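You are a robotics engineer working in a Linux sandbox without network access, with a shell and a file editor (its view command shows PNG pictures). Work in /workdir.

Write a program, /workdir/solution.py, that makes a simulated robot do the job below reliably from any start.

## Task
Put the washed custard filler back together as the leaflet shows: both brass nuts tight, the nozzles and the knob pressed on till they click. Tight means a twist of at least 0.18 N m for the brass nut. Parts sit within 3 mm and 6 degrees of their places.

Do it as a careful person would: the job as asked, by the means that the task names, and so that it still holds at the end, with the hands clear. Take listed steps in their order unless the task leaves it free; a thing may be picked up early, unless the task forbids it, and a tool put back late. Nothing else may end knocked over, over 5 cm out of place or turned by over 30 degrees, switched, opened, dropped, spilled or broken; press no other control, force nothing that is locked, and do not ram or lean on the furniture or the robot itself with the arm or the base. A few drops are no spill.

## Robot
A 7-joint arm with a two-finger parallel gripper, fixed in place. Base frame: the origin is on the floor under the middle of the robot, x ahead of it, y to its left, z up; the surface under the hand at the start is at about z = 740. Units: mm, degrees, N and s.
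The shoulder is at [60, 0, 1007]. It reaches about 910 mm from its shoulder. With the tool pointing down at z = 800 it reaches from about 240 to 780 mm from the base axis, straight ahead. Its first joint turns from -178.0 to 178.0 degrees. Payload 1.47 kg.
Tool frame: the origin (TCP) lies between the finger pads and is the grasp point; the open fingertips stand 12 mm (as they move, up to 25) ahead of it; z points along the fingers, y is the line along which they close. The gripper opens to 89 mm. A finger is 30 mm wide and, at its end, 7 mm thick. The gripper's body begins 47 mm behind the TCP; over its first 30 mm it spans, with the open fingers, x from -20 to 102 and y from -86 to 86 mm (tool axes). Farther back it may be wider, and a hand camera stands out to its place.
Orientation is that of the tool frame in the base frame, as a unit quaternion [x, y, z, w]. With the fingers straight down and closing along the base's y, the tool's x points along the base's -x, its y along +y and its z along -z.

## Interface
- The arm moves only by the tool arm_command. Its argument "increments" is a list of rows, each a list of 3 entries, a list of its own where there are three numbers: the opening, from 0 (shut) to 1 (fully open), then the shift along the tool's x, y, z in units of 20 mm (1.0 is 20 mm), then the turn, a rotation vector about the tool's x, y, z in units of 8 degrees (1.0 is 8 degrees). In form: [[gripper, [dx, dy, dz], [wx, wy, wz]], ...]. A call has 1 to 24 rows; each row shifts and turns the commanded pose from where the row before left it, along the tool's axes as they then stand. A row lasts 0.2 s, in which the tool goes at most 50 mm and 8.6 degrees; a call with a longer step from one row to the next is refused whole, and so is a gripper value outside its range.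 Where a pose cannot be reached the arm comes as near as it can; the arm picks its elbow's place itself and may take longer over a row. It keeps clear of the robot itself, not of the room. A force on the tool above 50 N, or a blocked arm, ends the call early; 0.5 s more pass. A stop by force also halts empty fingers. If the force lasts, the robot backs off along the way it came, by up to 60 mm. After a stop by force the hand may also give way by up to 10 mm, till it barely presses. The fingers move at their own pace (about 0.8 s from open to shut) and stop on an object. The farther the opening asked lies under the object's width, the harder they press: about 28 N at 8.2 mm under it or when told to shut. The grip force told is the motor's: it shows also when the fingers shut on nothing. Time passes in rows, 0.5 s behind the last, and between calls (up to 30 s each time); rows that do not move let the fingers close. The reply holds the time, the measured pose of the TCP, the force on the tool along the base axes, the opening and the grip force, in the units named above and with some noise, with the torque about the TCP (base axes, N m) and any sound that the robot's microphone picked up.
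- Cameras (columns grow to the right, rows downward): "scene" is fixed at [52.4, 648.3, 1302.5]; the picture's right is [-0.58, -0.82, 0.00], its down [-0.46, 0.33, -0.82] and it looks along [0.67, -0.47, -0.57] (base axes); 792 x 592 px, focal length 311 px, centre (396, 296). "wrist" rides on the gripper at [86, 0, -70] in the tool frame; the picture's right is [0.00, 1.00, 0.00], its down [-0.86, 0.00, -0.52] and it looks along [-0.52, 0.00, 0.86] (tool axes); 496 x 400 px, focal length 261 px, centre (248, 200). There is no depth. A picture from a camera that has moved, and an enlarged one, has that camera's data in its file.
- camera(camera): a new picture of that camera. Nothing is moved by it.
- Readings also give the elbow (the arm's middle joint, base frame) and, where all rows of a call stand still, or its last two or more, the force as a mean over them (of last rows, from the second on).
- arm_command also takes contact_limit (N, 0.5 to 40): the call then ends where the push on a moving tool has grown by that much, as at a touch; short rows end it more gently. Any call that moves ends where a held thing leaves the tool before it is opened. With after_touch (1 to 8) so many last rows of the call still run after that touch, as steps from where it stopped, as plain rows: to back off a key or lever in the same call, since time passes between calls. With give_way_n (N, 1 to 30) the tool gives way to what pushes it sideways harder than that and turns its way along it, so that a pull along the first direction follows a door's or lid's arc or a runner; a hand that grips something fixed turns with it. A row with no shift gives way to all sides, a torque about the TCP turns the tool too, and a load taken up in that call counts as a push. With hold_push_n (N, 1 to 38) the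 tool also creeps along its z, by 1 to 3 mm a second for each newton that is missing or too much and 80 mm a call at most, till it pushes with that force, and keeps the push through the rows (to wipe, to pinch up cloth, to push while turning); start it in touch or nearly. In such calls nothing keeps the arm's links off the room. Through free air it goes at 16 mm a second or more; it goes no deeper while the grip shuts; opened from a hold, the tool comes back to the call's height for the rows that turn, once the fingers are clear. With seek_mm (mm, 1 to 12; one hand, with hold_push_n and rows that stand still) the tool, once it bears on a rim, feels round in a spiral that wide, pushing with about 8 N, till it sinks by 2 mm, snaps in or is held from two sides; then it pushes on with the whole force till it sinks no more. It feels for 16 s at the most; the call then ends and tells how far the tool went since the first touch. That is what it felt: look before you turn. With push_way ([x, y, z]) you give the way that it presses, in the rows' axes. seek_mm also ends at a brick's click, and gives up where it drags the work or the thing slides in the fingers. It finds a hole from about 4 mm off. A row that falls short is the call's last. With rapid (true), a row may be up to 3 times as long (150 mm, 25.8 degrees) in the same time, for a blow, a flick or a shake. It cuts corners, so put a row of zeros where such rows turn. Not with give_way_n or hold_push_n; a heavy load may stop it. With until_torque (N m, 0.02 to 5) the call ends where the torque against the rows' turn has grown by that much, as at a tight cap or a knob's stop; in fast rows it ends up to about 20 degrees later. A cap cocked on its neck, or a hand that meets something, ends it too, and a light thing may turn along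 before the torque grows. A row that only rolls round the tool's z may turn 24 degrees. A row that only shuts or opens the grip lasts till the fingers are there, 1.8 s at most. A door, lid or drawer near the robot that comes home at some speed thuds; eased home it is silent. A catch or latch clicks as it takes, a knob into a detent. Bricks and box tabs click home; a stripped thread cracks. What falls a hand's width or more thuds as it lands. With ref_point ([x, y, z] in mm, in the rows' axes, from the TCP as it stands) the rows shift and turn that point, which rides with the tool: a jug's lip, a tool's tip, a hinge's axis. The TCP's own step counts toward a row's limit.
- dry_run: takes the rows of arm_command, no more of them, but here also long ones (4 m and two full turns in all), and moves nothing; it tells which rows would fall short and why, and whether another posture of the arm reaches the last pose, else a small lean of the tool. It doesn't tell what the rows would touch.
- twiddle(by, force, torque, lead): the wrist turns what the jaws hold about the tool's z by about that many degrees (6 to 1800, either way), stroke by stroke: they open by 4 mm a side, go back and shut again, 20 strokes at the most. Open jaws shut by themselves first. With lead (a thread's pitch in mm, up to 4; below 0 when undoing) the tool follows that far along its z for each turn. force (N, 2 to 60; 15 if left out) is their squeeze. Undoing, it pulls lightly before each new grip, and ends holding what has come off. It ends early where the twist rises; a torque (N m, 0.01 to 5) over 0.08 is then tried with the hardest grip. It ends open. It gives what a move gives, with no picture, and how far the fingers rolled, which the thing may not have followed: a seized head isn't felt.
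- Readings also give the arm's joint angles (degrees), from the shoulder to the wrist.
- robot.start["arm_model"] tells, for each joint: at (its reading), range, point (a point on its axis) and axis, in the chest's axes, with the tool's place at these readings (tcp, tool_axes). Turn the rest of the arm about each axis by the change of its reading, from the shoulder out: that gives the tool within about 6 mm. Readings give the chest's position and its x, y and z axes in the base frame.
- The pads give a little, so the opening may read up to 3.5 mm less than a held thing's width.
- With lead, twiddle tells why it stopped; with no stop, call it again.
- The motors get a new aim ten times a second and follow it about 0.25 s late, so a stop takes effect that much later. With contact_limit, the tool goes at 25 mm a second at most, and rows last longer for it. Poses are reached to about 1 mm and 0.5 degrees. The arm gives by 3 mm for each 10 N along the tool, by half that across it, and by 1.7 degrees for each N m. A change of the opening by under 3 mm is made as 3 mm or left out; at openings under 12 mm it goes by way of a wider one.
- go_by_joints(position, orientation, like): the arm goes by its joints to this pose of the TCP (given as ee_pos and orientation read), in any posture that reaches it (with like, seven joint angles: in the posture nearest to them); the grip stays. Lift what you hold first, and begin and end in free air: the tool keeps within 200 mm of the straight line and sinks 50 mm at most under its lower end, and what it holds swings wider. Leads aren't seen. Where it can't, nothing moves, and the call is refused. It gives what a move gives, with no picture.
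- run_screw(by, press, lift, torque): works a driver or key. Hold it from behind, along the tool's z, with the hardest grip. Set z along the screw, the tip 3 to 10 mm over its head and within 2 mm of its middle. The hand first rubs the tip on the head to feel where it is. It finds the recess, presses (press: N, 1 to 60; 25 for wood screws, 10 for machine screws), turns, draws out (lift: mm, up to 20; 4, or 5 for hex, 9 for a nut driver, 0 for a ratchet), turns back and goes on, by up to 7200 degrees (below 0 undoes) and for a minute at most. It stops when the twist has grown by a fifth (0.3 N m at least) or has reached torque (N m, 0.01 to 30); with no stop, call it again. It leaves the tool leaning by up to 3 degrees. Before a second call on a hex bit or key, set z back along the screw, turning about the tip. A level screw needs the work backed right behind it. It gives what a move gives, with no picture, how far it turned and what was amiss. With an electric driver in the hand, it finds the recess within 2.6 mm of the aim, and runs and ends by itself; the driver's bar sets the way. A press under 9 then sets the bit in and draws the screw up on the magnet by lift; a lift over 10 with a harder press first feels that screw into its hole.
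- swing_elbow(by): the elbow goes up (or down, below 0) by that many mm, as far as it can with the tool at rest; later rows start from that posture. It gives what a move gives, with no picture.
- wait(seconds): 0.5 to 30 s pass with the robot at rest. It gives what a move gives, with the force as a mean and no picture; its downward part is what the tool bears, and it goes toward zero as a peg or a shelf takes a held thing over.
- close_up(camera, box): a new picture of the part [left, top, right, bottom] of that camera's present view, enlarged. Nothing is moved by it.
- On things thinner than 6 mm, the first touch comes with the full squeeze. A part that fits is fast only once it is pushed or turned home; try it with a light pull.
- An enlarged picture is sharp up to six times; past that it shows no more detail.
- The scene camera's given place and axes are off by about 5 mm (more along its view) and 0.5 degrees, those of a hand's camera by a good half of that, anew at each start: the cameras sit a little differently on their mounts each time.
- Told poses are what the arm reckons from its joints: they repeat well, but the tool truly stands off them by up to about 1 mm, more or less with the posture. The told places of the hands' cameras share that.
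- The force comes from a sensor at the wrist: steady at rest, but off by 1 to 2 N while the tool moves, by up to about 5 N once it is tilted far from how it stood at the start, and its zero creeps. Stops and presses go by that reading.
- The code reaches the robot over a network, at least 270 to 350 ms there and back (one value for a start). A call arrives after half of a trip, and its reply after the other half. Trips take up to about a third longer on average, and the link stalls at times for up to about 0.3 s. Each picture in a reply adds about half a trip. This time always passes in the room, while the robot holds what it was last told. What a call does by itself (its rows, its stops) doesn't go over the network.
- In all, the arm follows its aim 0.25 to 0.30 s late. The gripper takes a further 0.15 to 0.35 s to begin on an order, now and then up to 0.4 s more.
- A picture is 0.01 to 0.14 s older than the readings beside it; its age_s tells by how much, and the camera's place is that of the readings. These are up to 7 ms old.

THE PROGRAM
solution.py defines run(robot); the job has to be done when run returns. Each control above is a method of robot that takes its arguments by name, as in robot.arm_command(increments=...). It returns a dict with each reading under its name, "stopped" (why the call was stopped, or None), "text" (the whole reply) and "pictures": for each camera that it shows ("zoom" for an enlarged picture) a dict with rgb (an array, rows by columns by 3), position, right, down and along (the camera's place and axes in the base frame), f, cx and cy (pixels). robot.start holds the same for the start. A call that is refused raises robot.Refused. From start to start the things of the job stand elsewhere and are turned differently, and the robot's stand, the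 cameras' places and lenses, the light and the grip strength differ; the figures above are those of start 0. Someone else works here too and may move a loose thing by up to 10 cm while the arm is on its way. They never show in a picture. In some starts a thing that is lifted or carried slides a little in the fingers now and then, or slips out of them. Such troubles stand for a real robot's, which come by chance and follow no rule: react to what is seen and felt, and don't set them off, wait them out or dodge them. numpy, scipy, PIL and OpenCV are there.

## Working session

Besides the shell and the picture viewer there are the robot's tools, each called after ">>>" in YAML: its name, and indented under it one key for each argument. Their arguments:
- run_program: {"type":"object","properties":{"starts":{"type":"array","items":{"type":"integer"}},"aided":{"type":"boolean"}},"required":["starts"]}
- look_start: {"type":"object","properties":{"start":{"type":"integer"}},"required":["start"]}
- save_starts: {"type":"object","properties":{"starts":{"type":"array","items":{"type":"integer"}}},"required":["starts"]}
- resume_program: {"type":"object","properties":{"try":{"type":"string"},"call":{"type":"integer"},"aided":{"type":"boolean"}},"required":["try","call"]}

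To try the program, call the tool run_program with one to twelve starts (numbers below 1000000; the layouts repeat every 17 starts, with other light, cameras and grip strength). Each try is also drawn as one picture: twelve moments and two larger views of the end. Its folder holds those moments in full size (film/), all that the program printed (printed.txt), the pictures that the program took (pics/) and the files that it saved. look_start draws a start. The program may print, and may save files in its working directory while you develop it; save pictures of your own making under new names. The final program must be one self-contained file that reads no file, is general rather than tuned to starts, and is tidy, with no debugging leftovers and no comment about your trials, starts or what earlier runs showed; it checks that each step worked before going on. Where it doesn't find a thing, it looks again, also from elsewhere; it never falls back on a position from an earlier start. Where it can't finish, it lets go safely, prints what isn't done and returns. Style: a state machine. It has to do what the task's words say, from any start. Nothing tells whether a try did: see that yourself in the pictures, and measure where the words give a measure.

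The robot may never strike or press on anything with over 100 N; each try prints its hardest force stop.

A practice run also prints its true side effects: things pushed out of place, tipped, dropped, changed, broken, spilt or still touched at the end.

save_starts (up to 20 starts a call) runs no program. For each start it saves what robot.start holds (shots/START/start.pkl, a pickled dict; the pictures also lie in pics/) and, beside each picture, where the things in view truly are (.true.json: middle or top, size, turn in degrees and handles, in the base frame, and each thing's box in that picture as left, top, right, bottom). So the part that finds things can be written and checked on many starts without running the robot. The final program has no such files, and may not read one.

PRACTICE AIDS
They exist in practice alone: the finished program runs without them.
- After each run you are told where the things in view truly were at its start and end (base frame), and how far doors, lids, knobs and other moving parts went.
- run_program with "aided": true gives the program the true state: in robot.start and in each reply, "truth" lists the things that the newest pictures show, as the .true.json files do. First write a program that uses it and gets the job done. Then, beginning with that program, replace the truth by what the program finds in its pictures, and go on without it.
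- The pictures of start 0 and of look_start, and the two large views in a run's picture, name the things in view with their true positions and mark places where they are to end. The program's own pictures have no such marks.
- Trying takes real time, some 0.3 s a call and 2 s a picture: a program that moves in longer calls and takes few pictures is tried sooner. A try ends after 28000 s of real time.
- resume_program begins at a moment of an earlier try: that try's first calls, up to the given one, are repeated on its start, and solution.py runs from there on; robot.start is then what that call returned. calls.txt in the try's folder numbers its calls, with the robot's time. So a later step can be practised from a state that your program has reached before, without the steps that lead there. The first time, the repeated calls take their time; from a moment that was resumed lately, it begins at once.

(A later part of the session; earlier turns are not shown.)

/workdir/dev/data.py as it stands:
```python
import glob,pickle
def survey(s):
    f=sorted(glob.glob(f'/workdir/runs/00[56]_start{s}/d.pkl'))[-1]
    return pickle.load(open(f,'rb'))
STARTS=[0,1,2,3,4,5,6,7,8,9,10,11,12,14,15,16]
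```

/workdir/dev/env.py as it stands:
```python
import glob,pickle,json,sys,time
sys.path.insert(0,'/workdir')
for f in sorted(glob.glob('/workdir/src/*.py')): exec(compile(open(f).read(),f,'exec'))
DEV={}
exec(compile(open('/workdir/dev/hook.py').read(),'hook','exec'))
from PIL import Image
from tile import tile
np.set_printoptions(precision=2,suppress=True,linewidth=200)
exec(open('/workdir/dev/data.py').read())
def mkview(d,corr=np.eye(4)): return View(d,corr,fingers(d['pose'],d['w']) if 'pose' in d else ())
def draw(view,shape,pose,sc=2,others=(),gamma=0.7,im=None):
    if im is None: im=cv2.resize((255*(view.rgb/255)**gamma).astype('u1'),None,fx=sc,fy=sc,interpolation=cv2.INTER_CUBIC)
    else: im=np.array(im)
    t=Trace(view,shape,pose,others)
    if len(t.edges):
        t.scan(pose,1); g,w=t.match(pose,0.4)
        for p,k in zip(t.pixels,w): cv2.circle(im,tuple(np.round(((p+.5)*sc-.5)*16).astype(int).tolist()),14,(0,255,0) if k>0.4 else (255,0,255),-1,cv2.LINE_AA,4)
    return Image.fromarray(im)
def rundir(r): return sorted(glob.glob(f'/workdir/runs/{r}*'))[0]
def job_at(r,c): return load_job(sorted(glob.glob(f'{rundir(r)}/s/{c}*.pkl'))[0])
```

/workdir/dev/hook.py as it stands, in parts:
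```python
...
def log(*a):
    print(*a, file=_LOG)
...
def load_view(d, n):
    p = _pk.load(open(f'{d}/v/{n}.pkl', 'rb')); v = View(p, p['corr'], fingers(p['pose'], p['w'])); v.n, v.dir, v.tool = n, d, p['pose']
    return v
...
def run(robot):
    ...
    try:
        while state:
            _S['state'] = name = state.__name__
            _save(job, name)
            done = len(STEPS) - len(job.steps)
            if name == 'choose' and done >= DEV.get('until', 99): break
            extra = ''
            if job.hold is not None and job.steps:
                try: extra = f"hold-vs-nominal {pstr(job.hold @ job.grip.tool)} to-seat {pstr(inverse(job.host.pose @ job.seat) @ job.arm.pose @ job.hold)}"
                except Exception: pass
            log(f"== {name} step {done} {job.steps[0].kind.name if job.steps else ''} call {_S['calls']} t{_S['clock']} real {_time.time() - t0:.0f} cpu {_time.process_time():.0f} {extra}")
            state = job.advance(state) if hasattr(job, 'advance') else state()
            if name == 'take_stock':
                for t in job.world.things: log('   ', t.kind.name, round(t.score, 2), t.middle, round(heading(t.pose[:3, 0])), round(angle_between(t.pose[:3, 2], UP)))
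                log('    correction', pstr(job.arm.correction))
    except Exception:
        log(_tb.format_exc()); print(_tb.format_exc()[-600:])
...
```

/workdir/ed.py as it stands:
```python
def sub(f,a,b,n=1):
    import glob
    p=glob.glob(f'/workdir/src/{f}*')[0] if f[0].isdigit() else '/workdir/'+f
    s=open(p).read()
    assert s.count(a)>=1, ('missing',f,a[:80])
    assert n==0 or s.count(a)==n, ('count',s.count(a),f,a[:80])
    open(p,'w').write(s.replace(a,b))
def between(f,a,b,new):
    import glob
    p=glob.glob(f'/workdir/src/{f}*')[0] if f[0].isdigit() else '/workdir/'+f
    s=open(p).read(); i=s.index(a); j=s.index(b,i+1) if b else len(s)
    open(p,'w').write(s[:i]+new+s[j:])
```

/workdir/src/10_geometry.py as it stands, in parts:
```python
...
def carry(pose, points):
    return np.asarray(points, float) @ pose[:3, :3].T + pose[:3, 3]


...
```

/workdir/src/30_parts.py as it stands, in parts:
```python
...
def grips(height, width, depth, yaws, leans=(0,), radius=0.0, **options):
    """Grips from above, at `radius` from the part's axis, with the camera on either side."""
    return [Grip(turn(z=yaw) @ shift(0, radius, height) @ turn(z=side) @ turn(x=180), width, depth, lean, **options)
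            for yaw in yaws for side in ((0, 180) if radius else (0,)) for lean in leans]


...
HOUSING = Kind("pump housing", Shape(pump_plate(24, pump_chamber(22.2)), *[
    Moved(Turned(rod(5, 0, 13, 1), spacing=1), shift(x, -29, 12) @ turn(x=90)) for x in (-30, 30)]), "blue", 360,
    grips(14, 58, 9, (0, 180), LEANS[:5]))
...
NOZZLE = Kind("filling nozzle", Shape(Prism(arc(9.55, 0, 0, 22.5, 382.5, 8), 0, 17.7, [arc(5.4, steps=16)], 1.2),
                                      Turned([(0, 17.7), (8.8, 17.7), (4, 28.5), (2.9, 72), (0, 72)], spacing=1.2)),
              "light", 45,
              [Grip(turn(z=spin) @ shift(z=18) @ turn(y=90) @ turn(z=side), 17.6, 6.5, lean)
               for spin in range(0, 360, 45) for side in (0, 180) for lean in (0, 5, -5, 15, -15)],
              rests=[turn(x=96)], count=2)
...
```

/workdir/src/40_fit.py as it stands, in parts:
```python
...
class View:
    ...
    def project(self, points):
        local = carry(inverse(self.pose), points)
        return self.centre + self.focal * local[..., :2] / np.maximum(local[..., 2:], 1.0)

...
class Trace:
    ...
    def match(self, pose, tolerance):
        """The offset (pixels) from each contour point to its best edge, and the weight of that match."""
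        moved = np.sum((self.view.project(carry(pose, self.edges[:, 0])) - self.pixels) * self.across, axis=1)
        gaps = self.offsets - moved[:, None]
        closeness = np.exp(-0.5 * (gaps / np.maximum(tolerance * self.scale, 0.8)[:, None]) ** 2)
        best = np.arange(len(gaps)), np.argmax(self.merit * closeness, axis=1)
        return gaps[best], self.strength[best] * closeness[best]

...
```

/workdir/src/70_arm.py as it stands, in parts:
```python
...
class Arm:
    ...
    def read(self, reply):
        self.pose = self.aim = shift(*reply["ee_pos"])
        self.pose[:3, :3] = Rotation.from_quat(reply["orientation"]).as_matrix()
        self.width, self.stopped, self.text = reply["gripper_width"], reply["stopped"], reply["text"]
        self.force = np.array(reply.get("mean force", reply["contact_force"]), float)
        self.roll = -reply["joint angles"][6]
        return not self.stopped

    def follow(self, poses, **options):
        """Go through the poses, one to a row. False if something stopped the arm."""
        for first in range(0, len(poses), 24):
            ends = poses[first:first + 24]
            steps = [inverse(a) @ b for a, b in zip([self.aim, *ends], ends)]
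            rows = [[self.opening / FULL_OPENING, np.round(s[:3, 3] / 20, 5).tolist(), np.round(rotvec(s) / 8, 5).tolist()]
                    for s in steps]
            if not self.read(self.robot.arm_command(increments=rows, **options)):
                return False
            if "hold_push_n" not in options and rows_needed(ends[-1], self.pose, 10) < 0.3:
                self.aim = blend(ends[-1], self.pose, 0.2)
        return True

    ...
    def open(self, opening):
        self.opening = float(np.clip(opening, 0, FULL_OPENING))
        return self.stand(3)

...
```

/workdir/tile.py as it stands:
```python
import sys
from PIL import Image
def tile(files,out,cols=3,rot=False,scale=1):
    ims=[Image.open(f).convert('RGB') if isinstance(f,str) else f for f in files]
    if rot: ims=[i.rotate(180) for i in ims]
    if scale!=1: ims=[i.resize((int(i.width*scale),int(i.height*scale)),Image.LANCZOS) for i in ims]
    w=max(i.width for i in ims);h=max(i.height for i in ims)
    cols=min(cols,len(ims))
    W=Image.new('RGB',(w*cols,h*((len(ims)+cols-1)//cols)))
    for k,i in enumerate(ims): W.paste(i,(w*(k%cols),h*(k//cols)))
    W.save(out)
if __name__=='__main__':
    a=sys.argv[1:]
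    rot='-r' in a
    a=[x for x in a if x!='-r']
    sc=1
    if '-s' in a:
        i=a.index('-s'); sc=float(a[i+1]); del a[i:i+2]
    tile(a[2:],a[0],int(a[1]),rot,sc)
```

```bash
cd /workdir; cat > lg.py <<'E'
# lg.py run steps(comma/-range) [states regex] : print log sections
import sys,glob,re
d=sorted(glob.glob(f'/workdir/runs/{sys.argv[1]}*'))[0]
steps=set()
for x in sys.argv[2].split(','):
    a=list(map(int,x.split('-'))); steps|=set(range(a[0],a[-1]+1))
pat=sys.argv[3] if len(sys.argv)>3 else '.'
heads='-h' in sys.argv
on=False
for l in open(d+'/log.txt'):
    m=re.match(r'== (\w+) step (\d+)',l)
    if m: on=int(m[2]) in steps and re.match(pat,m[1])
    if on and (m or not heads):
        l=l.rstrip().replace('arm_command','A').replace("the force on the tool changed by as much as was asked; the commanded pose now lies on the row's line, as far along as the tool got",'touch').replace('hold-vs-nominal','H').replace("'contact_limit'",'cl').replace('stopped in row','row')
        l=re.sub(r' (real|cpu) \d+| t[\d.]+| J7 \S+| ::$','',l); l=re.sub(r'\[ +','[',l); l=re.sub(r' +',' ',l).replace(', ',' ')
        print(l[:420])
E
python3 lg.py 010 0-14 'insert|release|press|screw' -h; python3 lg.py 010 0,8-11 'insert|press|screw|release|verify'; grep '== choose' runs/010_start0/log.txt
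```

```text
== insert step 0 dose knob call 52 H [-0.24 0.2 -1.08] [0.1 0.25 0.04] to-seat [-0.15 0.15 13.41] [0.14 -0.2 -0.27]
== press step 0 dose knob call 53 H [-0.24 0.2 -1.08] [0.1 0.25 0.04] to-seat [-0.03 -0.35 -0.09] [0.14 -0.2 -0.27]
== release step 0 dose knob call 59 H [-0.24 0.2 -1.08] [0.1 0.25 0.04] to-seat [-3.35 -0.82 13.18] [-0.2 0.18 -0.24]
== insert step 1 drip tray call 79 H [-2.18 0.29 0.39] [-0.73 -0.51 -0.66] to-seat [-0.38 -0.38 8.77] [-0.08 0.31 0.17]
== release step 1 drip tray call 80 H [-2.18 0.29 0.39] [-0.73 -0.51 -0.66] to-seat [-0.53 -0.73 0.77] [-0.32 0.06 0.17]
== insert step 2 wear plate call 100 H [-0.31 -0.01 0.77] [-0.16 -0.04 -0.1 ] to-seat [0.21 -0.59 61.09] [-0.05 0.03 0.16]
== release step 2 wear plate call 102 H [-0.31 -0.01 0.77] [-0.16 -0.04 -0.1 ] to-seat [0.05 0.06 1.6 ] [0.03 -0.05 0.16]
== insert step 3 lobe rotor call 122 H [-1.73 0.04 0.63] [0.02 1.02 -0.15] to-seat [0.36 -0.19 23.21] [0.16 -0.13 -0.28]
== release step 3 lobe rotor call 123 H [-1.73 0.04 0.63] [0.02 1.02 -0.15] to-seat [-0.02 -0.5 -0.39] [0.16 -0.13 -0.28]
== insert step 4 lobe rotor call 143 H [-0.04 -0.06 0.07] [-0.01 -0.24 0.02] to-seat [0.37 0.18 23.22] [0.25 -0.01 -0.11]
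== release step 4 lobe rotor call 144 H [-0.04 -0.06 0.07] [-0.01 -0.24 0.02] to-seat [0.29 -0.04 0.22] [0.25 -0.01 -0.11]
== insert step 5 pump housing call 164 H [-0.35 -0.05 -0.53] [0.11 -0.12 0.03] to-seat [-0.58 -0.19 55.09] [0.31 -0.01 -0.35]
== release step 5 pump housing call 165 H [-0.35 -0.05 -0.53] [0.11 -0.12 0.03] to-seat [-0.34 0.92 0.88] [0.31 -0.01 -0.35]
== insert step 6 pump gasket call 185 H [0.07 -0.2 0.01] [-0.13 -0.06 -0.1 ] to-seat [0.12 -0.5 31.04] [0.12 0.04 -0.06]
== release step 6 pump gasket call 186 H [0.07 -0.2 0.01] [-0.13 -0.06 -0.1 ] to-seat [0.16 -0.47 0.94] [0.2 -0.04 0.11]
== insert step 7 pump cover call 206 H [0.68 -0.2 0.12] [-0.03 -0.03 0.11] to-seat [0.58 -0.09 27.29] [-0.14 0.08 -0.18]
== release step 7 pump cover call 207 H [0.68 -0.2 0.12] [-0.03 -0.03 0.11] to-seat [0.4 -0.43 0.79] [0.03 -0.11 -0.18]
== insert step 8 brass nut call 227 H [-1.47 -0.21 0.36] [0.07 1.85 -0.02] to-seat [-0.28 0.18 19.17] [0.04 0.17 0.09]
== screw step 8 brass nut call 229 H [-1.47 -0.21 0.36] [0.07 1.85 -0.02] to-seat [-0.37 -0.25 7.38] [0.04 0.17 0.09]
== release step 8 brass nut call 235 H [-1.47 -0.21 0.36] [0.07 1.85 -0.02] to-seat [0.01 0.26 0.74] [-0.42 1.71 39.14]
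== insert step 9 brass nut call 255 H [-1.09 -0.15 -1.31] [0.02 1.53 -1.11] to-seat [-0.34 -0.68 19.21] [0.08 -0.06 0.19]
== screw step 9 brass nut call 257 H [-1.09 -0.15 -1.31] [0.02 1.53 -1.11] to-seat [0.09 -0.75 6.71] [0.01 -0.16 -0.06]
== release step 9 brass nut call 263 H [-1.09 -0.15 -1.31] [0.02 1.53 -1.11] to-seat [0.15 -0.01 -1.19] [-0.49 1.06 39.81]
== insert step 10 filling nozzle call 283 H [0.97 -0.37 -0.69] [-0.58 0.78 0. ] to-seat [0.06 0.25 16.14] [0.03 0.31 -0.12]
== press step 10 filling nozzle call 285 H [0.97 -0.37 -0.69] [-0.58 0.78 0. ] to-seat [-0.07 -0.11 10.85] [0.03 -0.27 0. ]
== release step 10 filling nozzle call 286 H [0.97 -0.37 -0.69] [-0.58 0.78 0. ] to-seat [-0.52 -1.45 5.03] [-1.12 -0.03 0.02]
== insert step 11 filling nozzle call 306 H [1.52 0.71 -2.2 ] [1.89 0.94 -0.25] to-seat [0.61 -0.06 15.17] [-0.12 -0.17 -0.06]
== press step 11 filling nozzle call 308 H [1.52 0.71 -2.2 ] [1.89 0.94 -0.25] to-seat [0.17 -1.33 10.6 ] [-0.46 -0.17 -0.06]
== release step 11 filling nozzle call 309 H [1.52 0.71 -2.2 ] [1.89 0.94 -0.25] to-seat [0.73 -4.8 8.52] [-1.49 0.04 -0.05]
== insert step 12 hopper call 329 H [-1.54 0.7 -0.26] [-0.45 0.32 -0.18] to-seat [0.01 0.66 18.74] [0.1 -0.03 -0.08]
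== release step 12 hopper call 330 H [-1.54 0.7 -0.26] [-0.45 0.32 -0.18] to-seat [0.45 0.54 0.44] [0.02 0.11 -0.08]
== insert step 13 follower plate call 350 H [11.95 -0.21 -1.53] [0.23 -7.2 -0.01] to-seat [-0.07 0.21 73.48] [0.07 0.14 0.17]
== release step 13 follower plate call 353 H [11.95 -0.21 -1.53] [0.23 -7.2 -0.01] to-seat [0.34 0.21 1.58] [0.32 -0.36 -0.31]
== insert step 14 hopper lid call 373 H [1.34 -0.16 0.19] [-0.08 -0.99 -0.17] to-seat [-0.45 -0.75 9.1 ] [0.09 -0.03 -0.02]
== release step 14 hopper lid call 374 H [1.34 -0.16 0.19] [-0.08 -0.99 -0.17] to-seat [-0.19 -0.19 -0.31] [0.01 0.05 -0.02]
== insert step 0 dose knob call 52 H [-0.24 0.2 -1.08] [0.1 0.25 0.04] to-seat [-0.15 0.15 13.41] [0.14 -0.2 -0.27]
 #53 A[6] {cl: 6} p[574.6 -38.0 852.5] F[0.3 0.3 0.3] T[-0.05 0.02 0.0] w30.0 g27.7 :: row 6: touch
== press step 0 dose knob call 53 H [-0.24 0.2 -1.08] [0.1 0.25 0.04] to-seat [-0.03 -0.35 -0.09] [0.14 -0.2 -0.27]
 #54 A[3] p[574.6 -38.0 852.5] F[0.25 0.23 0.08] T[-0.03 0.03 0.01] w44.0 g0.1
 #55 A[1] p[570.7 -37.2 875.3] F[0.0 0.0 -0.3] T[-0.01 0.02 0.0] w44.0 g0.0
 #56 A[3] p[570.9 -37.4 875.4] F[0.19 0.04 -0.15] T[-0.02 0.03 0.0] w0.0 g22.8
 #57 A[6] {cl: 4} p[571.4 -37.6 866.7] F[0.0 -0.1 0.9] T[0.01 0.03 0.0] w0.0 g22.2 :: row 6: touch
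 #58 A[10] {'hold_push_n': 30} p[571.8 -37.4 864.8] F[-5.14 0.83 25.98] T[0.01 -0.18 -0.01] w0.0 g22.3
 #59 A[1] p[571.4 -37.4 865.7] F[5.3 -0.7 12.2] T[0.04 -0.21 -0.03] w0.0 g22.2 :: heard: snap
== release step 0 dose knob call 59 H [-0.24 0.2 -1.08] [0.1 0.25 0.04] to-seat [-3.35 -0.82 13.18] [-0.2 0.18 -0.24]
 #60 A[3] p[571.1 -37.5 865.9] F[0.23 -0.19 0.31] T[-0.02 0.06 0.0] w44.0 g0.0
 #61 A[3] p[566.4 -37.8 916.0] F[0.1 0.2 -0.4] T[-0.04 0.02 0.0] w44.0 g0.1
== verify step 0 dose knob call 61
 fit KNOB v[62] score 0.89 n125 at [570.36 -37.53 830.15] moved [-0.31 0.14 -1.99] [0.03 0.39 -0.02]
== insert step 8 brass nut call 227 H [-1.47 -0.21 0.36] [0.07 1.85 -0.02] to-seat [-0.28 0.18 19.17] [0.04 0.17 0.09]
 #228 A[9] {cl: 6} p[506.4 77.2 898.5] F[-0.4 -0.1 0.7] T[0.01 0.0 0.01] w25.2 g28.2 :: row 8: touch
 #229 A[4] {cl: 6} p[506.4 77.2 898.5] F[-0.4 0.0 0.7] T[0.03 0.0 0.02] w25.2 g27.8 :: row 3: touch
== screw step 8 brass nut call 229 H [-1.47 -0.21 0.36] [0.07 1.85 -0.02] to-seat [-0.37 -0.25 7.38] [0.04 0.17 0.09]
 #230 twiddle[0] {'by': 1800 'force': 20 'torque': 0.3 'lead': 2} p[507.3 77.4 895.5] F[0.11 -0.36 0.16] T[0.03 0.01 0.01] w38.4 g0.1 :: fingers rolled: 1050.0 | strokes: 7
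 #232 twiddle[0] {'by': 1800 'force': 20 'torque': 0.3 'lead': 2} p[507.3 77.5 893.1] F[0.1 -0.44 0.11] T[0.04 0.0 -0.01] w38.4 g0.0 :: fingers rolled: 910.0 | strokes: 6
 #234 twiddle[0] {'by': 1800 'force': 20 'torque': 0.3 'lead': 2} p[507.1 77.2 892.0] F[0.08 -0.11 0.15] T[0.0 0.01 0.0] w38.8 g0.1 :: fingers rolled: 207.0 | strokes: 5 | stopped: the twist at the wrist rose to the torque asked for
== release step 8 brass nut call 235 H [-1.47 -0.21 0.36] [0.07 1.85 -0.02] to-seat [0.01 0.26 0.74] [-0.42 1.71 39.14]
 #236 A[3] p[507.1 77.2 892.0] F[0.15 -0.1 0.16] T[-0.01 0.0 -0.01] w38.8 g0.1
 #237 A[3] p[507.6 77.3 952.5] F[-0.1 0.2 -0.1] T[-0.05 -0.03 0.0] w38.8 g0.0
== verify step 8 brass nut call 237
 fit NUT v[238] score 0.63 n123 at [505.84 77.41 870.66] moved [0.35 0.67 0.5 ] [0.15 0.88 0.12]
== insert step 9 brass nut call 255 H [-1.09 -0.15 -1.31] [0.02 1.53 -1.11] to-seat [-0.34 -0.68 19.21] [0.08 -0.06 0.19]
 #256 A[9] {cl: 6} p[503.2 -38.5 896.8] F[-0.4 0.0 0.7] T[0.01 0.08 0.01] w25.2 g27.9 :: row 7: touch
 #257 A[4] {cl: 6} p[503.2 -38.5 896.8] F[0.0 0.1 0.2] T[0.0 0.0 -0.01] w25.2 g28.2 :: row 3: touch
== screw step 9 brass nut call 257 H [-1.09 -0.15 -1.31] [0.02 1.53 -1.11] to-seat [0.09 -0.75 6.71] [0.01 -0.16 -0.06]
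 #258 twiddle[0] {'by': 1800 'force': 20 'torque': 0.3 'lead': 2} p[503.5 -38.7 892.9] F[0.19 -0.05 0.2] T[0.0 0.0 0.01] w38.4 g0.0 :: fingers rolled: 1040.0 | strokes: 7
 #260 twiddle[0] {'by': 1800 'force': 20 'torque': 0.3 'lead': 2} p[503.4 -38.9 889.5] F[-0.13 -0.34 0.33] T[0.03 -0.02 0.01] w38.4 g0.1 :: fingers rolled: 900.0 | strokes: 6
 #262 twiddle[0] {'by': 1800 'force': 20 'torque': 0.3 'lead': 2} p[503.9 -38.8 889.0] F[-0.11 -0.51 0.2] T[0.06 -0.02 0.0] w38.4 g0.0 :: fingers rolled: 232.0 | strokes: 4 | stopped: the twist at the wrist rose to the torque asked for
== release step 9 brass nut call 263 H [-1.09 -0.15 -1.31] [0.02 1.53 -1.11] to-seat [0.15 -0.01 -1.19] [-0.49 1.06 39.81]
 #264 A[3] p[503.9 -38.8 889.0] F[-0.1 -0.55 0.2] T[0.07 -0.02 0.01] w38.4 g0.0
 #265 A[3] p[503.6 -39.3 949.3] F[-0.2 -0.7 0.3] T[0.1 -0.05 0.0] w38.4 g0.0
== verify step 9 brass nut call 265
 fit NUT v[266] score 0.65 n155 at [502.79 -38.85 871.22] moved [-0.14 -0.06 0.44] [-0.6 1.67 5.72]
== insert step 10 filling nozzle call 283 H [0.97 -0.37 -0.69] [-0.58 0.78 0. ] to-seat [0.06 0.25 16.14] [0.03 0.31 -0.12]
 #284 A[8] {cl: 6} p[446.3 50.9 856.7] F[-2.0 -0.4 3.7] T[0.0 -0.07 -0.01] w17.6 g28.1 :: row 5: touch
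 #285 A[5] {cl: 6} p[446.2 51.0 856.7] F[-0.1 -0.2 0.2] T[0.01 -0.03 0.01] w17.6 g28.1 :: row 3: touch
== press step 10 filling nozzle call 285 H [0.97 -0.37 -0.69] [-0.58 0.78 0. ] to-seat [-0.07 -0.11 10.85] [0.03 -0.27 0. ]
 #286 A[12] {'hold_push_n': 20 'push_way': [1.0 0.0 -0.01]} p[452.4 51.2 855.8] F[-16.78 0.35 6.81] T[0.05 0.18 0.01] w17.6 g28.0
== release step 10 filling nozzle call 286 H [0.97 -0.37 -0.69] [-0.58 0.78 0. ] to-seat [-0.52 -1.45 5.03] [-1.12 -0.03 0.02]
 #287 A[3] p[452.5 51.2 855.8] F[-0.24 -0.35 0.32] T[0.03 -0.04 0.01] w31.6 g0.0
 #288 A[3] p[459.9 50.1 917.0] F[-0.1 -0.4 0.2] T[0.05 -0.01 0.01] w31.6 g0.1
== verify step 10 filling nozzle call 288
 fit NOZZLE v[289] score 0.54 n159 at [440.23 51.63 838.75] moved [-0.01 0.25 0.08] [0.22 -0.31 -0.28]
== insert step 11 filling nozzle call 306 H [1.52 0.71 -2.2 ] [1.89 0.94 -0.25] to-seat [0.61 -0.06 15.17] [-0.12 -0.17 -0.06]
 #307 A[7] {cl: 6} p[443.9 -8.2 854.7] F[-0.3 -0.2 0.3] T[0.02 -0.01 0.0] w18.0 g27.4 :: row 5: touch
 #308 A[5] {cl: 6} p[444.0 -8.1 854.2] F[0.0 -0.4 0.2] T[0.05 0.02 0.0] w18.0 g28.2 :: row 3: touch
== press step 11 filling nozzle call 308 H [1.52 0.71 -2.2 ] [1.89 0.94 -0.25] to-seat [0.17 -1.33 10.6 ] [-0.46 -0.17 -0.06]
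 #309 A[12] {'hold_push_n': 20 'push_way': [1.0 -0.0 -0.02]} p[446.4 -8.8 851.1] F[-17.65 -0.4 3.06] T[0.06 0.19 0.07] w17.6 g27.7
== release step 11 filling nozzle call 309 H [1.52 0.71 -2.2 ] [1.89 0.94 -0.25] to-seat [0.73 -4.8 8.52] [-1.49 0.04 -0.05]
 #310 A[3] p[446.6 -8.8 851.0] F[-0.13 -0.45 0.13] T[0.06 -0.02 0.01] w31.6 g0.1
 #311 A[3] p[454.7 -8.5 915.1] F[-0.2 -0.3 0.2] T[0.03 -0.04 0.01] w31.6 g0.0
== verify step 11 filling nozzle call 311
 fit NOZZLE v[312] score 0.12 n178 at [435.77 -8.78 840.16] moved [-2.4 -0.35 1.42] [0.03 -1.25 0.07]
== choose step 0 dose knob call 35 t64.0 real 106 cpu 31 
== choose step 1 drip tray call 62 t128.3 real 200 cpu 31 
== choose step 2 wear plate call 83 t158.0 real 253 cpu 32 
== choose step 3 lobe rotor call 105 t192.5 real 337 cpu 33 
== choose step 4 lobe rotor call 126 t221.8 real 400 cpu 33 
== choose step 5 pump housing call 147 t251.2 real 459 cpu 34 
== choose step 6 pump gasket call 168 t283.4 real 529 cpu 35 
== choose step 7 pump cover call 189 t315.7 real 616 cpu 35 
== choose step 8 brass nut call 210 t346.7 real 686 cpu 36 
== choose step 9 brass nut call 238 t549.5 real 1572 cpu 37 
== choose step 10 filling nozzle call 266 t742.7 real 2259 cpu 39 
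== choose step 11 filling nozzle call 289 t774.4 real 2374 cpu 39 
== choose step 12 hopper call 312 t806.3 real 2486 cpu 40 
== choose step 13 follower plate call 333 t835.8 real 2538 cpu 40 
== choose step 14 hopper lid call 356 t873.1 real 2643 cpu 41 
== choose step 15  call 377 t903.7 real 2701 cpu 42 
```

```bash
cd /workdir; python3 show.py 010 281 282 289 304 305 312; cp /tmp/a.png /tmp/b.png; python3 lg.py 010 10-11 'align'
```

```text
== align step 10 filling nozzle call 274 H [0. 0. 0.] [0. 0. 0.] to-seat [-1.08 24.74 21.04] [0.06 0.32 -0.14]
 fit NOZZLE v[275] score 0.73 n235 at [418.49 51.48 862.4 ] moved [-0.44 -0.42 -0.73] [-0.22 -0.89 0.07]
 fit HOUSING v[276] score 0.64 n48 at [497.83 19.72 839.32] moved [-0.09 0.74 0.01] [-0. -0. -0.22]
 #277 A[4] p[437.6 51.1 857.8] F[0.1 -0.2 0.2] T[0.02 -0.01 0.01] w17.6 g28.1
 fit NOZZLE v[278] score 0.74 n207 at [418.85 51.53 838.83] moved [-0.19 -0.5 0.33] [-0.13 0.1 0.06]
 fit HOUSING v[279] score 0.58 n12 at [497.83 19.67 839.32] moved [0. -0.06 0. ] [-0. 0. -0.]
 #280 A[1] p[442.1 50.7 857.9] F[0.0 -0.2 0.2] T[0.02 -0.02 -0.01] w17.6 g28.0
 fit NOZZLE v[281] score 0.82 n169 at [424.81 51.6 839.78] moved [0.87 0. 0.9 ] [-0.28 0.18 -0.03]
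 fit HOUSING v[282] score 0.00 n0 at [497.83 19.67 839.32] moved [0. 0. 0.] [0. 0. 0.]
 #283 A[1] p[440.9 50.8 857.0] F[-0.1 -0.3 0.4] T[0.02 -0.01 0.0] w17.6 g28.1
== align step 11 filling nozzle call 297 H [0. 0. 0.] [0. 0. 0.] to-seat [-0.88 25.09 20.21] [-0.29 -0.03 -0.25]
 fit NOZZLE v[298] score 0.73 n234 at [416.91 -8.11 863.91] moved [-1.11 -1.02 0.18] [0.66 -0.79 0.06]
 fit HOUSING v[299] score 0.50 n22 at [497.56 19.76 839.38] moved [-0.26 0.09 0.06] [-0. 0. -0.07]
 #300 A[4] p[436.6 -8.1 857.3] F[0.1 -0.4 0.4] T[0.06 0.01 0.0] w18.0 g28.3
 fit NOZZLE v[301] score 0.73 n203 at [419.21 -8.22 838.94] moved [1.4 -0.09 0.45] [0.65 0.11 0.1 ]
 fit HOUSING v[302] score 0.00 n0 at [497.56 19.76 839.38] moved [0. 0. 0.] [0. 0. 0.]
 #303 A[1] p[439.8 -8.0 856.5] F[-0.2 -0.5 0.2] T[0.05 -0.05 0.02] w18.0 g27.9
 fit NOZZLE v[304] score 0.79 n179 at [423.02 -8.08 839.42] moved [0.47 -0.12 0.52] [0.52 -0.19 0.09]
 fit HOUSING v[305] score 0.00 n0 at [497.56 19.76 839.38] moved [0. 0. 0.] [0. 0. 0.]
 #306 A[1] p[439.3 -8.4 855.3] F[-0.1 -0.3 0.1] T[0.02 -0.02 -0.01] w18.0 g27.7
```

View /tmp/b.png

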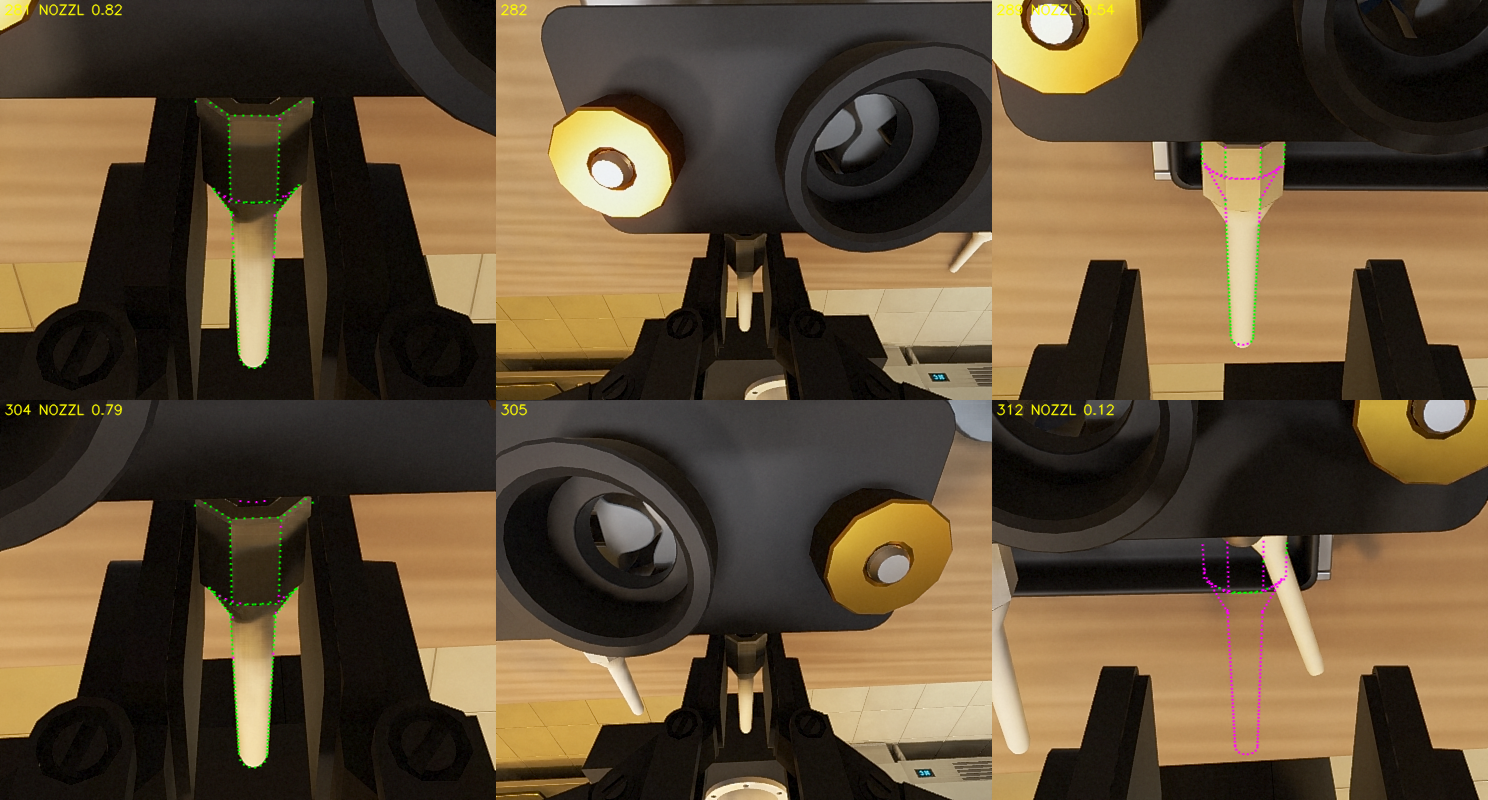

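```bash
cd /workdir; python3 lg.py 010 5 | grep fit; cat > /tmp/a.py <<'E'
exec(open('/workdir/dev/env.py').read())
d=rundir('010')
F=[f for f in pickle.load(open(d+'/fits.pkl','rb')) if f['name']=='HOUSING' and f['n']<170]
ims=[]
for f in (F[0],F[1],F[-1]):
  v=load_view(d,f['n'])
  for x in (-30,30):
    im=draw(v,HOUSING.shape,f['pose'],6); p=v.project(carry(f['pose'],(x,-35,12)))*6; ims.append(im.crop((int(p[0])-248,int(p[1])-200,int(p[0])+248,int(p[1])+200)))
tile(ims,'/tmp/a.png',3)
for r in ('002','003','004'):
    for p in glob.glob(rundir(r)+'/*.pkl'):
        D=pickle.load(open(p,'rb')); D=D[1] if isinstance(D,tuple) else D
        try: print(p,[x.get('tag') for x in D])
        except Exception as e: print(p,type(D))
E
python3 /tmp/a.py
```

```text
 fit HOUSING v[149] score 0.76 n579 at [558.06 223.42 753.64] moved [0.4 -0.27 0.21] [0. -0.01 0.01]
 fit HOUSING v[156] score 0.78 n458 at [497.38 18.71 924.58] moved [-0.52 -0.29 0.5 ] [-0.26 0.19 -0.08]
 fit BASE v[157] score 0.66 n537 at [499.77 18.88 812.56] moved [-0.2 0.08 0.1 ] [0.01 -0.03 0.11]
 fit HOUSING v[159] score 0.77 n458 at [497.17 18.51 898.86] moved [-0.93 0.09 -0.78] [0.25 -0.01 -0.02]
 fit BASE v[160] score 0.68 n487 at [499.63 18.76 812.72] moved [-0.14 -0.12 0.16] [-0.02 -0.03 -0.06]
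 fit HOUSING v[162] score 0.78 n458 at [497.78 18.7 894.11] moved [-0.51 -0.05 -0.1 ] [0.09 0.02 -0.01]
 fit BASE v[163] score 0.66 n477 at [499.7 18.93 812.82] moved [0.08 0.17 0.1 ] [-0. -0.02 0.01]
 fit HOUSING v[168] score 0.81 n503 at [498.34 19.95 839.71] moved [0.42 0.97 0.4 ] [0.15 0.69 -0.18]
/workdir/runs/004_start0/d.pkl ['base', 'base', 'base', 'base', 'base', 'base', 'base', 'base', 'base', 'base', 'base', 'base', 'finger', 'fingerside', 'finger', 'finger', 'finger', 'fingerside', 'finger', 'finger', 'finger', 'fingerside', 'fingerside']
```

View /tmp/a.png

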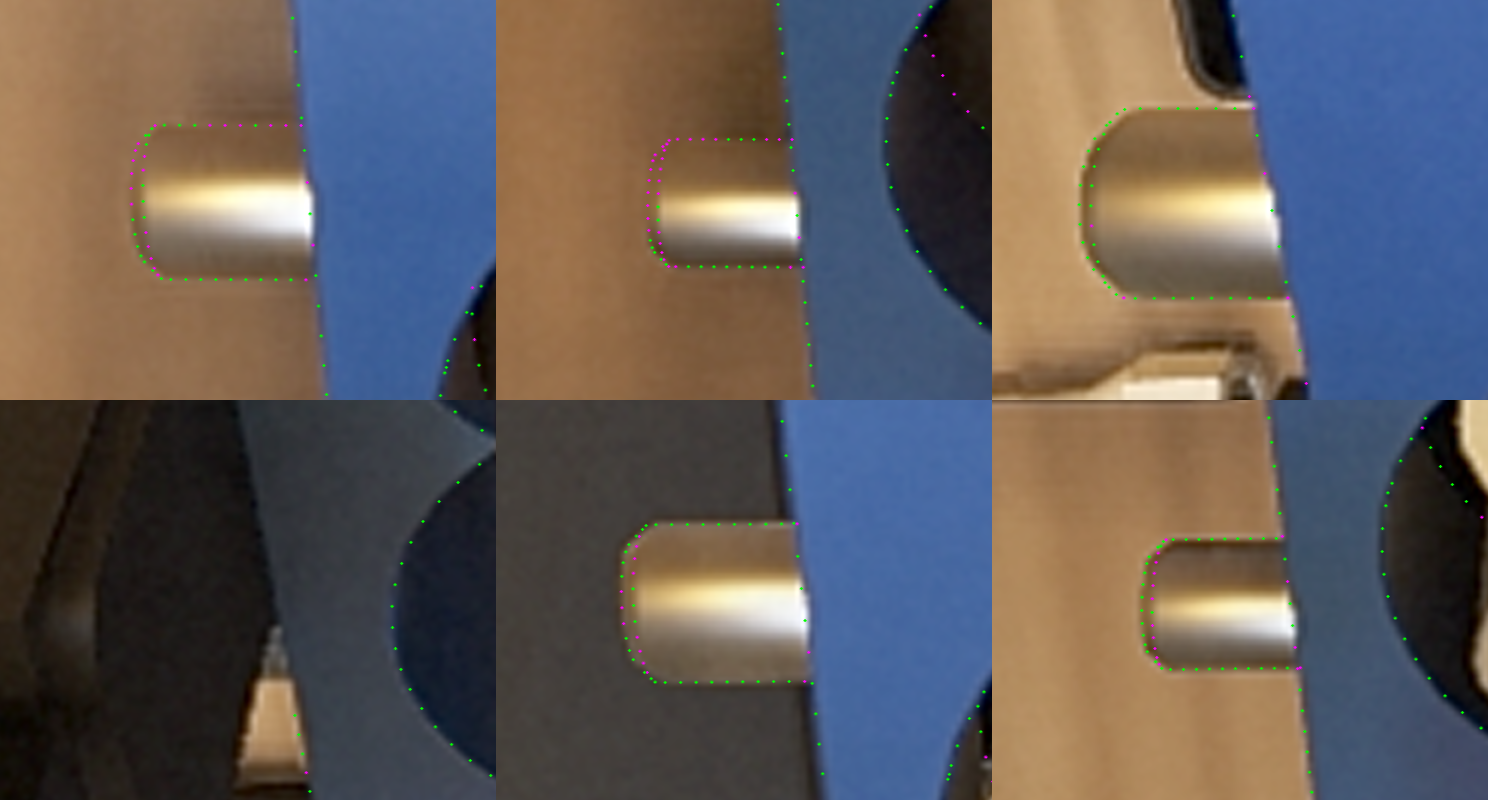

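```bash
cd /workdir; python3 - <<'E'
from ed import *
sub('30','''17.6, 6.5, lean)''','''17.6, 6.5, lean, cost=0)''')
E
cat > /tmp/a.py <<'E'
exec(open('/workdir/dev/env.py').read())
for g in NOZZLE.grips[:10]: print(g.tool[:3,0],g.tool[:3,3])
E
python3 /tmp/a.py; python3 lg.py 010 10,11,13 'approach|pick|carry'; python3 lg.py 010 13 'align|insert|verify'
```

```text
[ 0.  0. -1.] [-18.76   0.    18.  ]
[-0.09  0.   -1.  ] [-19.97   0.    19.75]
[ 0.09  0.   -1.  ] [-19.97   0.    16.25]
[-0.26  0.   -0.97] [-21.78   0.    23.84]
[ 0.26  0.   -0.97] [-21.78   0.    12.16]
[-0.  0.  1.] [-18.76   0.    18.  ]
[-0.09  0.    1.  ] [-19.97  -0.    16.25]
[0.09 0.   1.  ] [-19.97   0.    19.75]
[-0.26  0.    0.97] [-21.78  -0.    12.16]
[0.26 0.   0.97] [-21.78   0.    23.84]
== approach step 10 filling nozzle call 266
 #267 A[8] p[370.5 -107.4 850.0] F[-0.1 -0.4 0.4] T[0.04 0.0 0.02] w31.6 g0.1
 fit NOZZLE v[268] score 0.77 n278 at [355.65 -109.6 748.6 ] moved [-0.08 -0.6 -0.71] [0.01 0.03 0.42]
== pick step 10 filling nozzle call 268
 #269 A[3] p[371.0 -107.3 794.1] F[-0.1 -0.3 0.5] T[0.02 -0.01 0.02] w31.6 g0.1
 #270 A[5] {cl: 6} p[371.4 -107.7 769.4] F[0.0 -0.2 0.5] T[0.01 0.0 0.04] w31.6 g0.0
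 #271 A[1] p[371.4 -107.7 769.5] F[0.0 -0.2 0.5] T[0.02 -0.01 0.0] w31.6 g0.2
 #272 A[3] p[371.4 -107.7 769.4] F[-0.01 -0.16 0.46] T[0.01 0.0 0.01] w17.6 g27.9
 #273 A[3] p[371.2 -107.5 804.3] F[-0.1 -0.3 0.1] T[0.03 -0.02 0.01] w17.6 g27.4
== carry step 10 filling nozzle call 273 H [0. 0. 0.] [0. 0. 0.] to-seat [156.65 -50.71 81.91] [5.22 8.69 -0.59]
 #274 A[8] p[436.7 51.5 882.1] F[0.1 -0.5 0.1] T[0.05 0.01 -0.01] w17.6 g28.4
== approach step 11 filling nozzle call 289
 #290 A[9] p[377.5 -152.4 848.9] F[0.2 -0.2 0.5] T[0.03 0.02 0.01] w31.6 g0.1
 fit NOZZLE v[291] score 0.78 n277 at [362.2 -152.41 748.57] moved [0.06 -0.2 -0.46] [-0. -0.02 -0.09]
== pick step 11 filling nozzle call 291
 #292 A[3] p[378.1 -152.6 793.6] F[-0.2 -0.4 0.4] T[0.07 -0.04 0.01] w31.6 g0.1
 #293 A[5] {cl: 6} p[378.1 -152.9 769.1] F[0.0 -0.5 0.4] T[0.05 -0.01 0.02] w31.6 g0.1
 #294 A[1] p[377.9 -152.9 769.0] F[0.1 -0.5 0.4] T[0.04 0.0 0.02] w31.6 g0.1
 #295 A[3] p[378.0 -152.9 769.0] F[-0.2 -0.55 0.45] T[0.07 -0.03 0.02] w18.0 g28.2
 #296 A[3] p[378.5 -151.8 803.9] F[0.1 -0.5 0.0] T[0.04 0.03 0.01] w18.0 g28.2
== carry step 11 filling nozzle call 296 H [0. 0. 0.] [0. 0. 0.] to-seat [145.6 -51.25 72.49] [5.22 -2.21 -0.09]
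 #297 A[7] p[435.9 -7.7 882.6] F[0.0 -0.4 0.1] T[0.04 -0.01 0.01] w18.0 g28.3
== approach step 13 follower plate call 333
 #334 A[13] p[597.0 -329.5 884.8] F[-0.2 -0.1 0.1] T[0.0 -0.04 0.0] w36.0 g0.0
 fit FOLLOWER v[335] score 0.72 n269 at [596.37 -329.92 771.58] moved [-1.29 0.05 -0.3 ] [0.11 0.3 -0.14]
== pick step 13 follower plate call 335
 #336 A[3] p[597.1 -329.9 830.8] F[0.1 -0.4 0.3] T[0.03 0.0 0.0] w36.0 g0.0
 #337 A[6] {cl: 6} p[596.3 -330.0 804.9] F[-0.3 -0.3 0.2] T[0.02 -0.04 0.01] w36.0 g0.1
 #338 A[1] p[596.3 -329.8 804.9] F[-0.1 -0.4 0.5] T[0.03 -0.02 0.01] w36.0 g0.0
 #339 A[3] p[596.3 -329.9 804.9] F[-0.03 -0.35 0.51] T[-0.01 -0.02 0.01] w21.6 g28.0
 #340 A[3] p[595.8 -329.0 839.7] F[-0.1 -0.4 -0.2] T[0.04 -0.03 0.01] w21.6 g28.3
== carry step 13 follower plate call 340 H [0. 0. 0.] [0. 0. 0.] to-seat [349.11 -88.13 -138.44] [-1.12 0.06 -28.08]
 #341 A[17] p[502.7 19.5 1080.6] F[-0.1 -0.3 -0.5] T[0.03 -0.02 0.01] w21.6 g27.4
== align step 13 follower plate call 341 H [0. 0. 0.] [0. 0. 0.] to-seat [0.18 0.33 103.31] [-0.15 -0.06 0.09]
 fit FOLLOWER v[342] score 0.71 n206 at [504.4 18.97 1048.58] moved [1.43 -0.46 2.2 ] [0.24 0.8 0.01]
 fit HOPPER v[343] score 0.80 n275 at [504.46 19.08 923.51] moved [0.72 -0.29 -0.06] [0.02 0.2 0.06]
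 #344 A[4] p[501.6 18.3 1053.8] F[0.0 -0.5 -0.4] T[0.05 -0.01 0.0] w21.6 g28.0
 fit FOLLOWER v[345] score 0.67 n208 at [505.26 18.34 1021.81] moved [1.34 -0.26 0.02] [0.23 1.63 0.05]
 fit HOPPER v[346] score 0.83 n260 at [504.46 19.32 923.86] moved [-0. 0.24 0.34] [0.01 0.09 -0.01]
 #347 A[1] p[499.2 19.5 1048.3] F[-0.1 0.0 -0.5] T[-0.04 -0.02 0.01] w21.6 g28.3
 fit FOLLOWER v[348] score 0.68 n207 at [508.62 19. 1016.32] moved [4.61 -0.38 -0.14] [0.06 4.94 -0.08]
 fit HOPPER v[349] score 0.84 n207 at [504.73 19.24 924.04] moved [0.27 -0.08 0.18] [-0.02 0.12 0. ]
 #350 A[1] p[492.9 19.2 1048.2] F[0.2 -0.2 -0.4] T[0.01 -0.01 0.01] w21.6 g27.4
== insert step 13 follower plate call 350 H [11.95 -0.21 -1.53] [0.23 -7.2 -0.01] to-seat [-0.07 0.21 73.48] [0.07 0.14 0.17]
 #351 A[24] {cl: 6} p[493.4 19.0 987.4] F[0.2 -0.3 -0.1] T[0.03 -0.07 0.02] w21.6 g28.0
 #352 A[6] {cl: 6} p[494.4 19.0 977.7] F[0.0 -0.1 0.0] T[0.01 -0.02 0.01] w21.6 g28.2 :: row 6: touch
 #353 A[2] {cl: 6} p[492.8 19.3 976.2] F[-0.3 -0.2 4.2] T[-0.02 0.04 0.01] w21.6 g28.4
== verify step 13 follower plate call 355
 fit FOLLOWER v[356] score 0.39 n170 at [505.11 19.21 944.11] moved [0.43 -0.03 0.58] [0.43 0.43 -0.01]
```

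```bash
cd /workdir; python3 show.py 010 335 342 348 356 327 377
```

```text
(no output)
```

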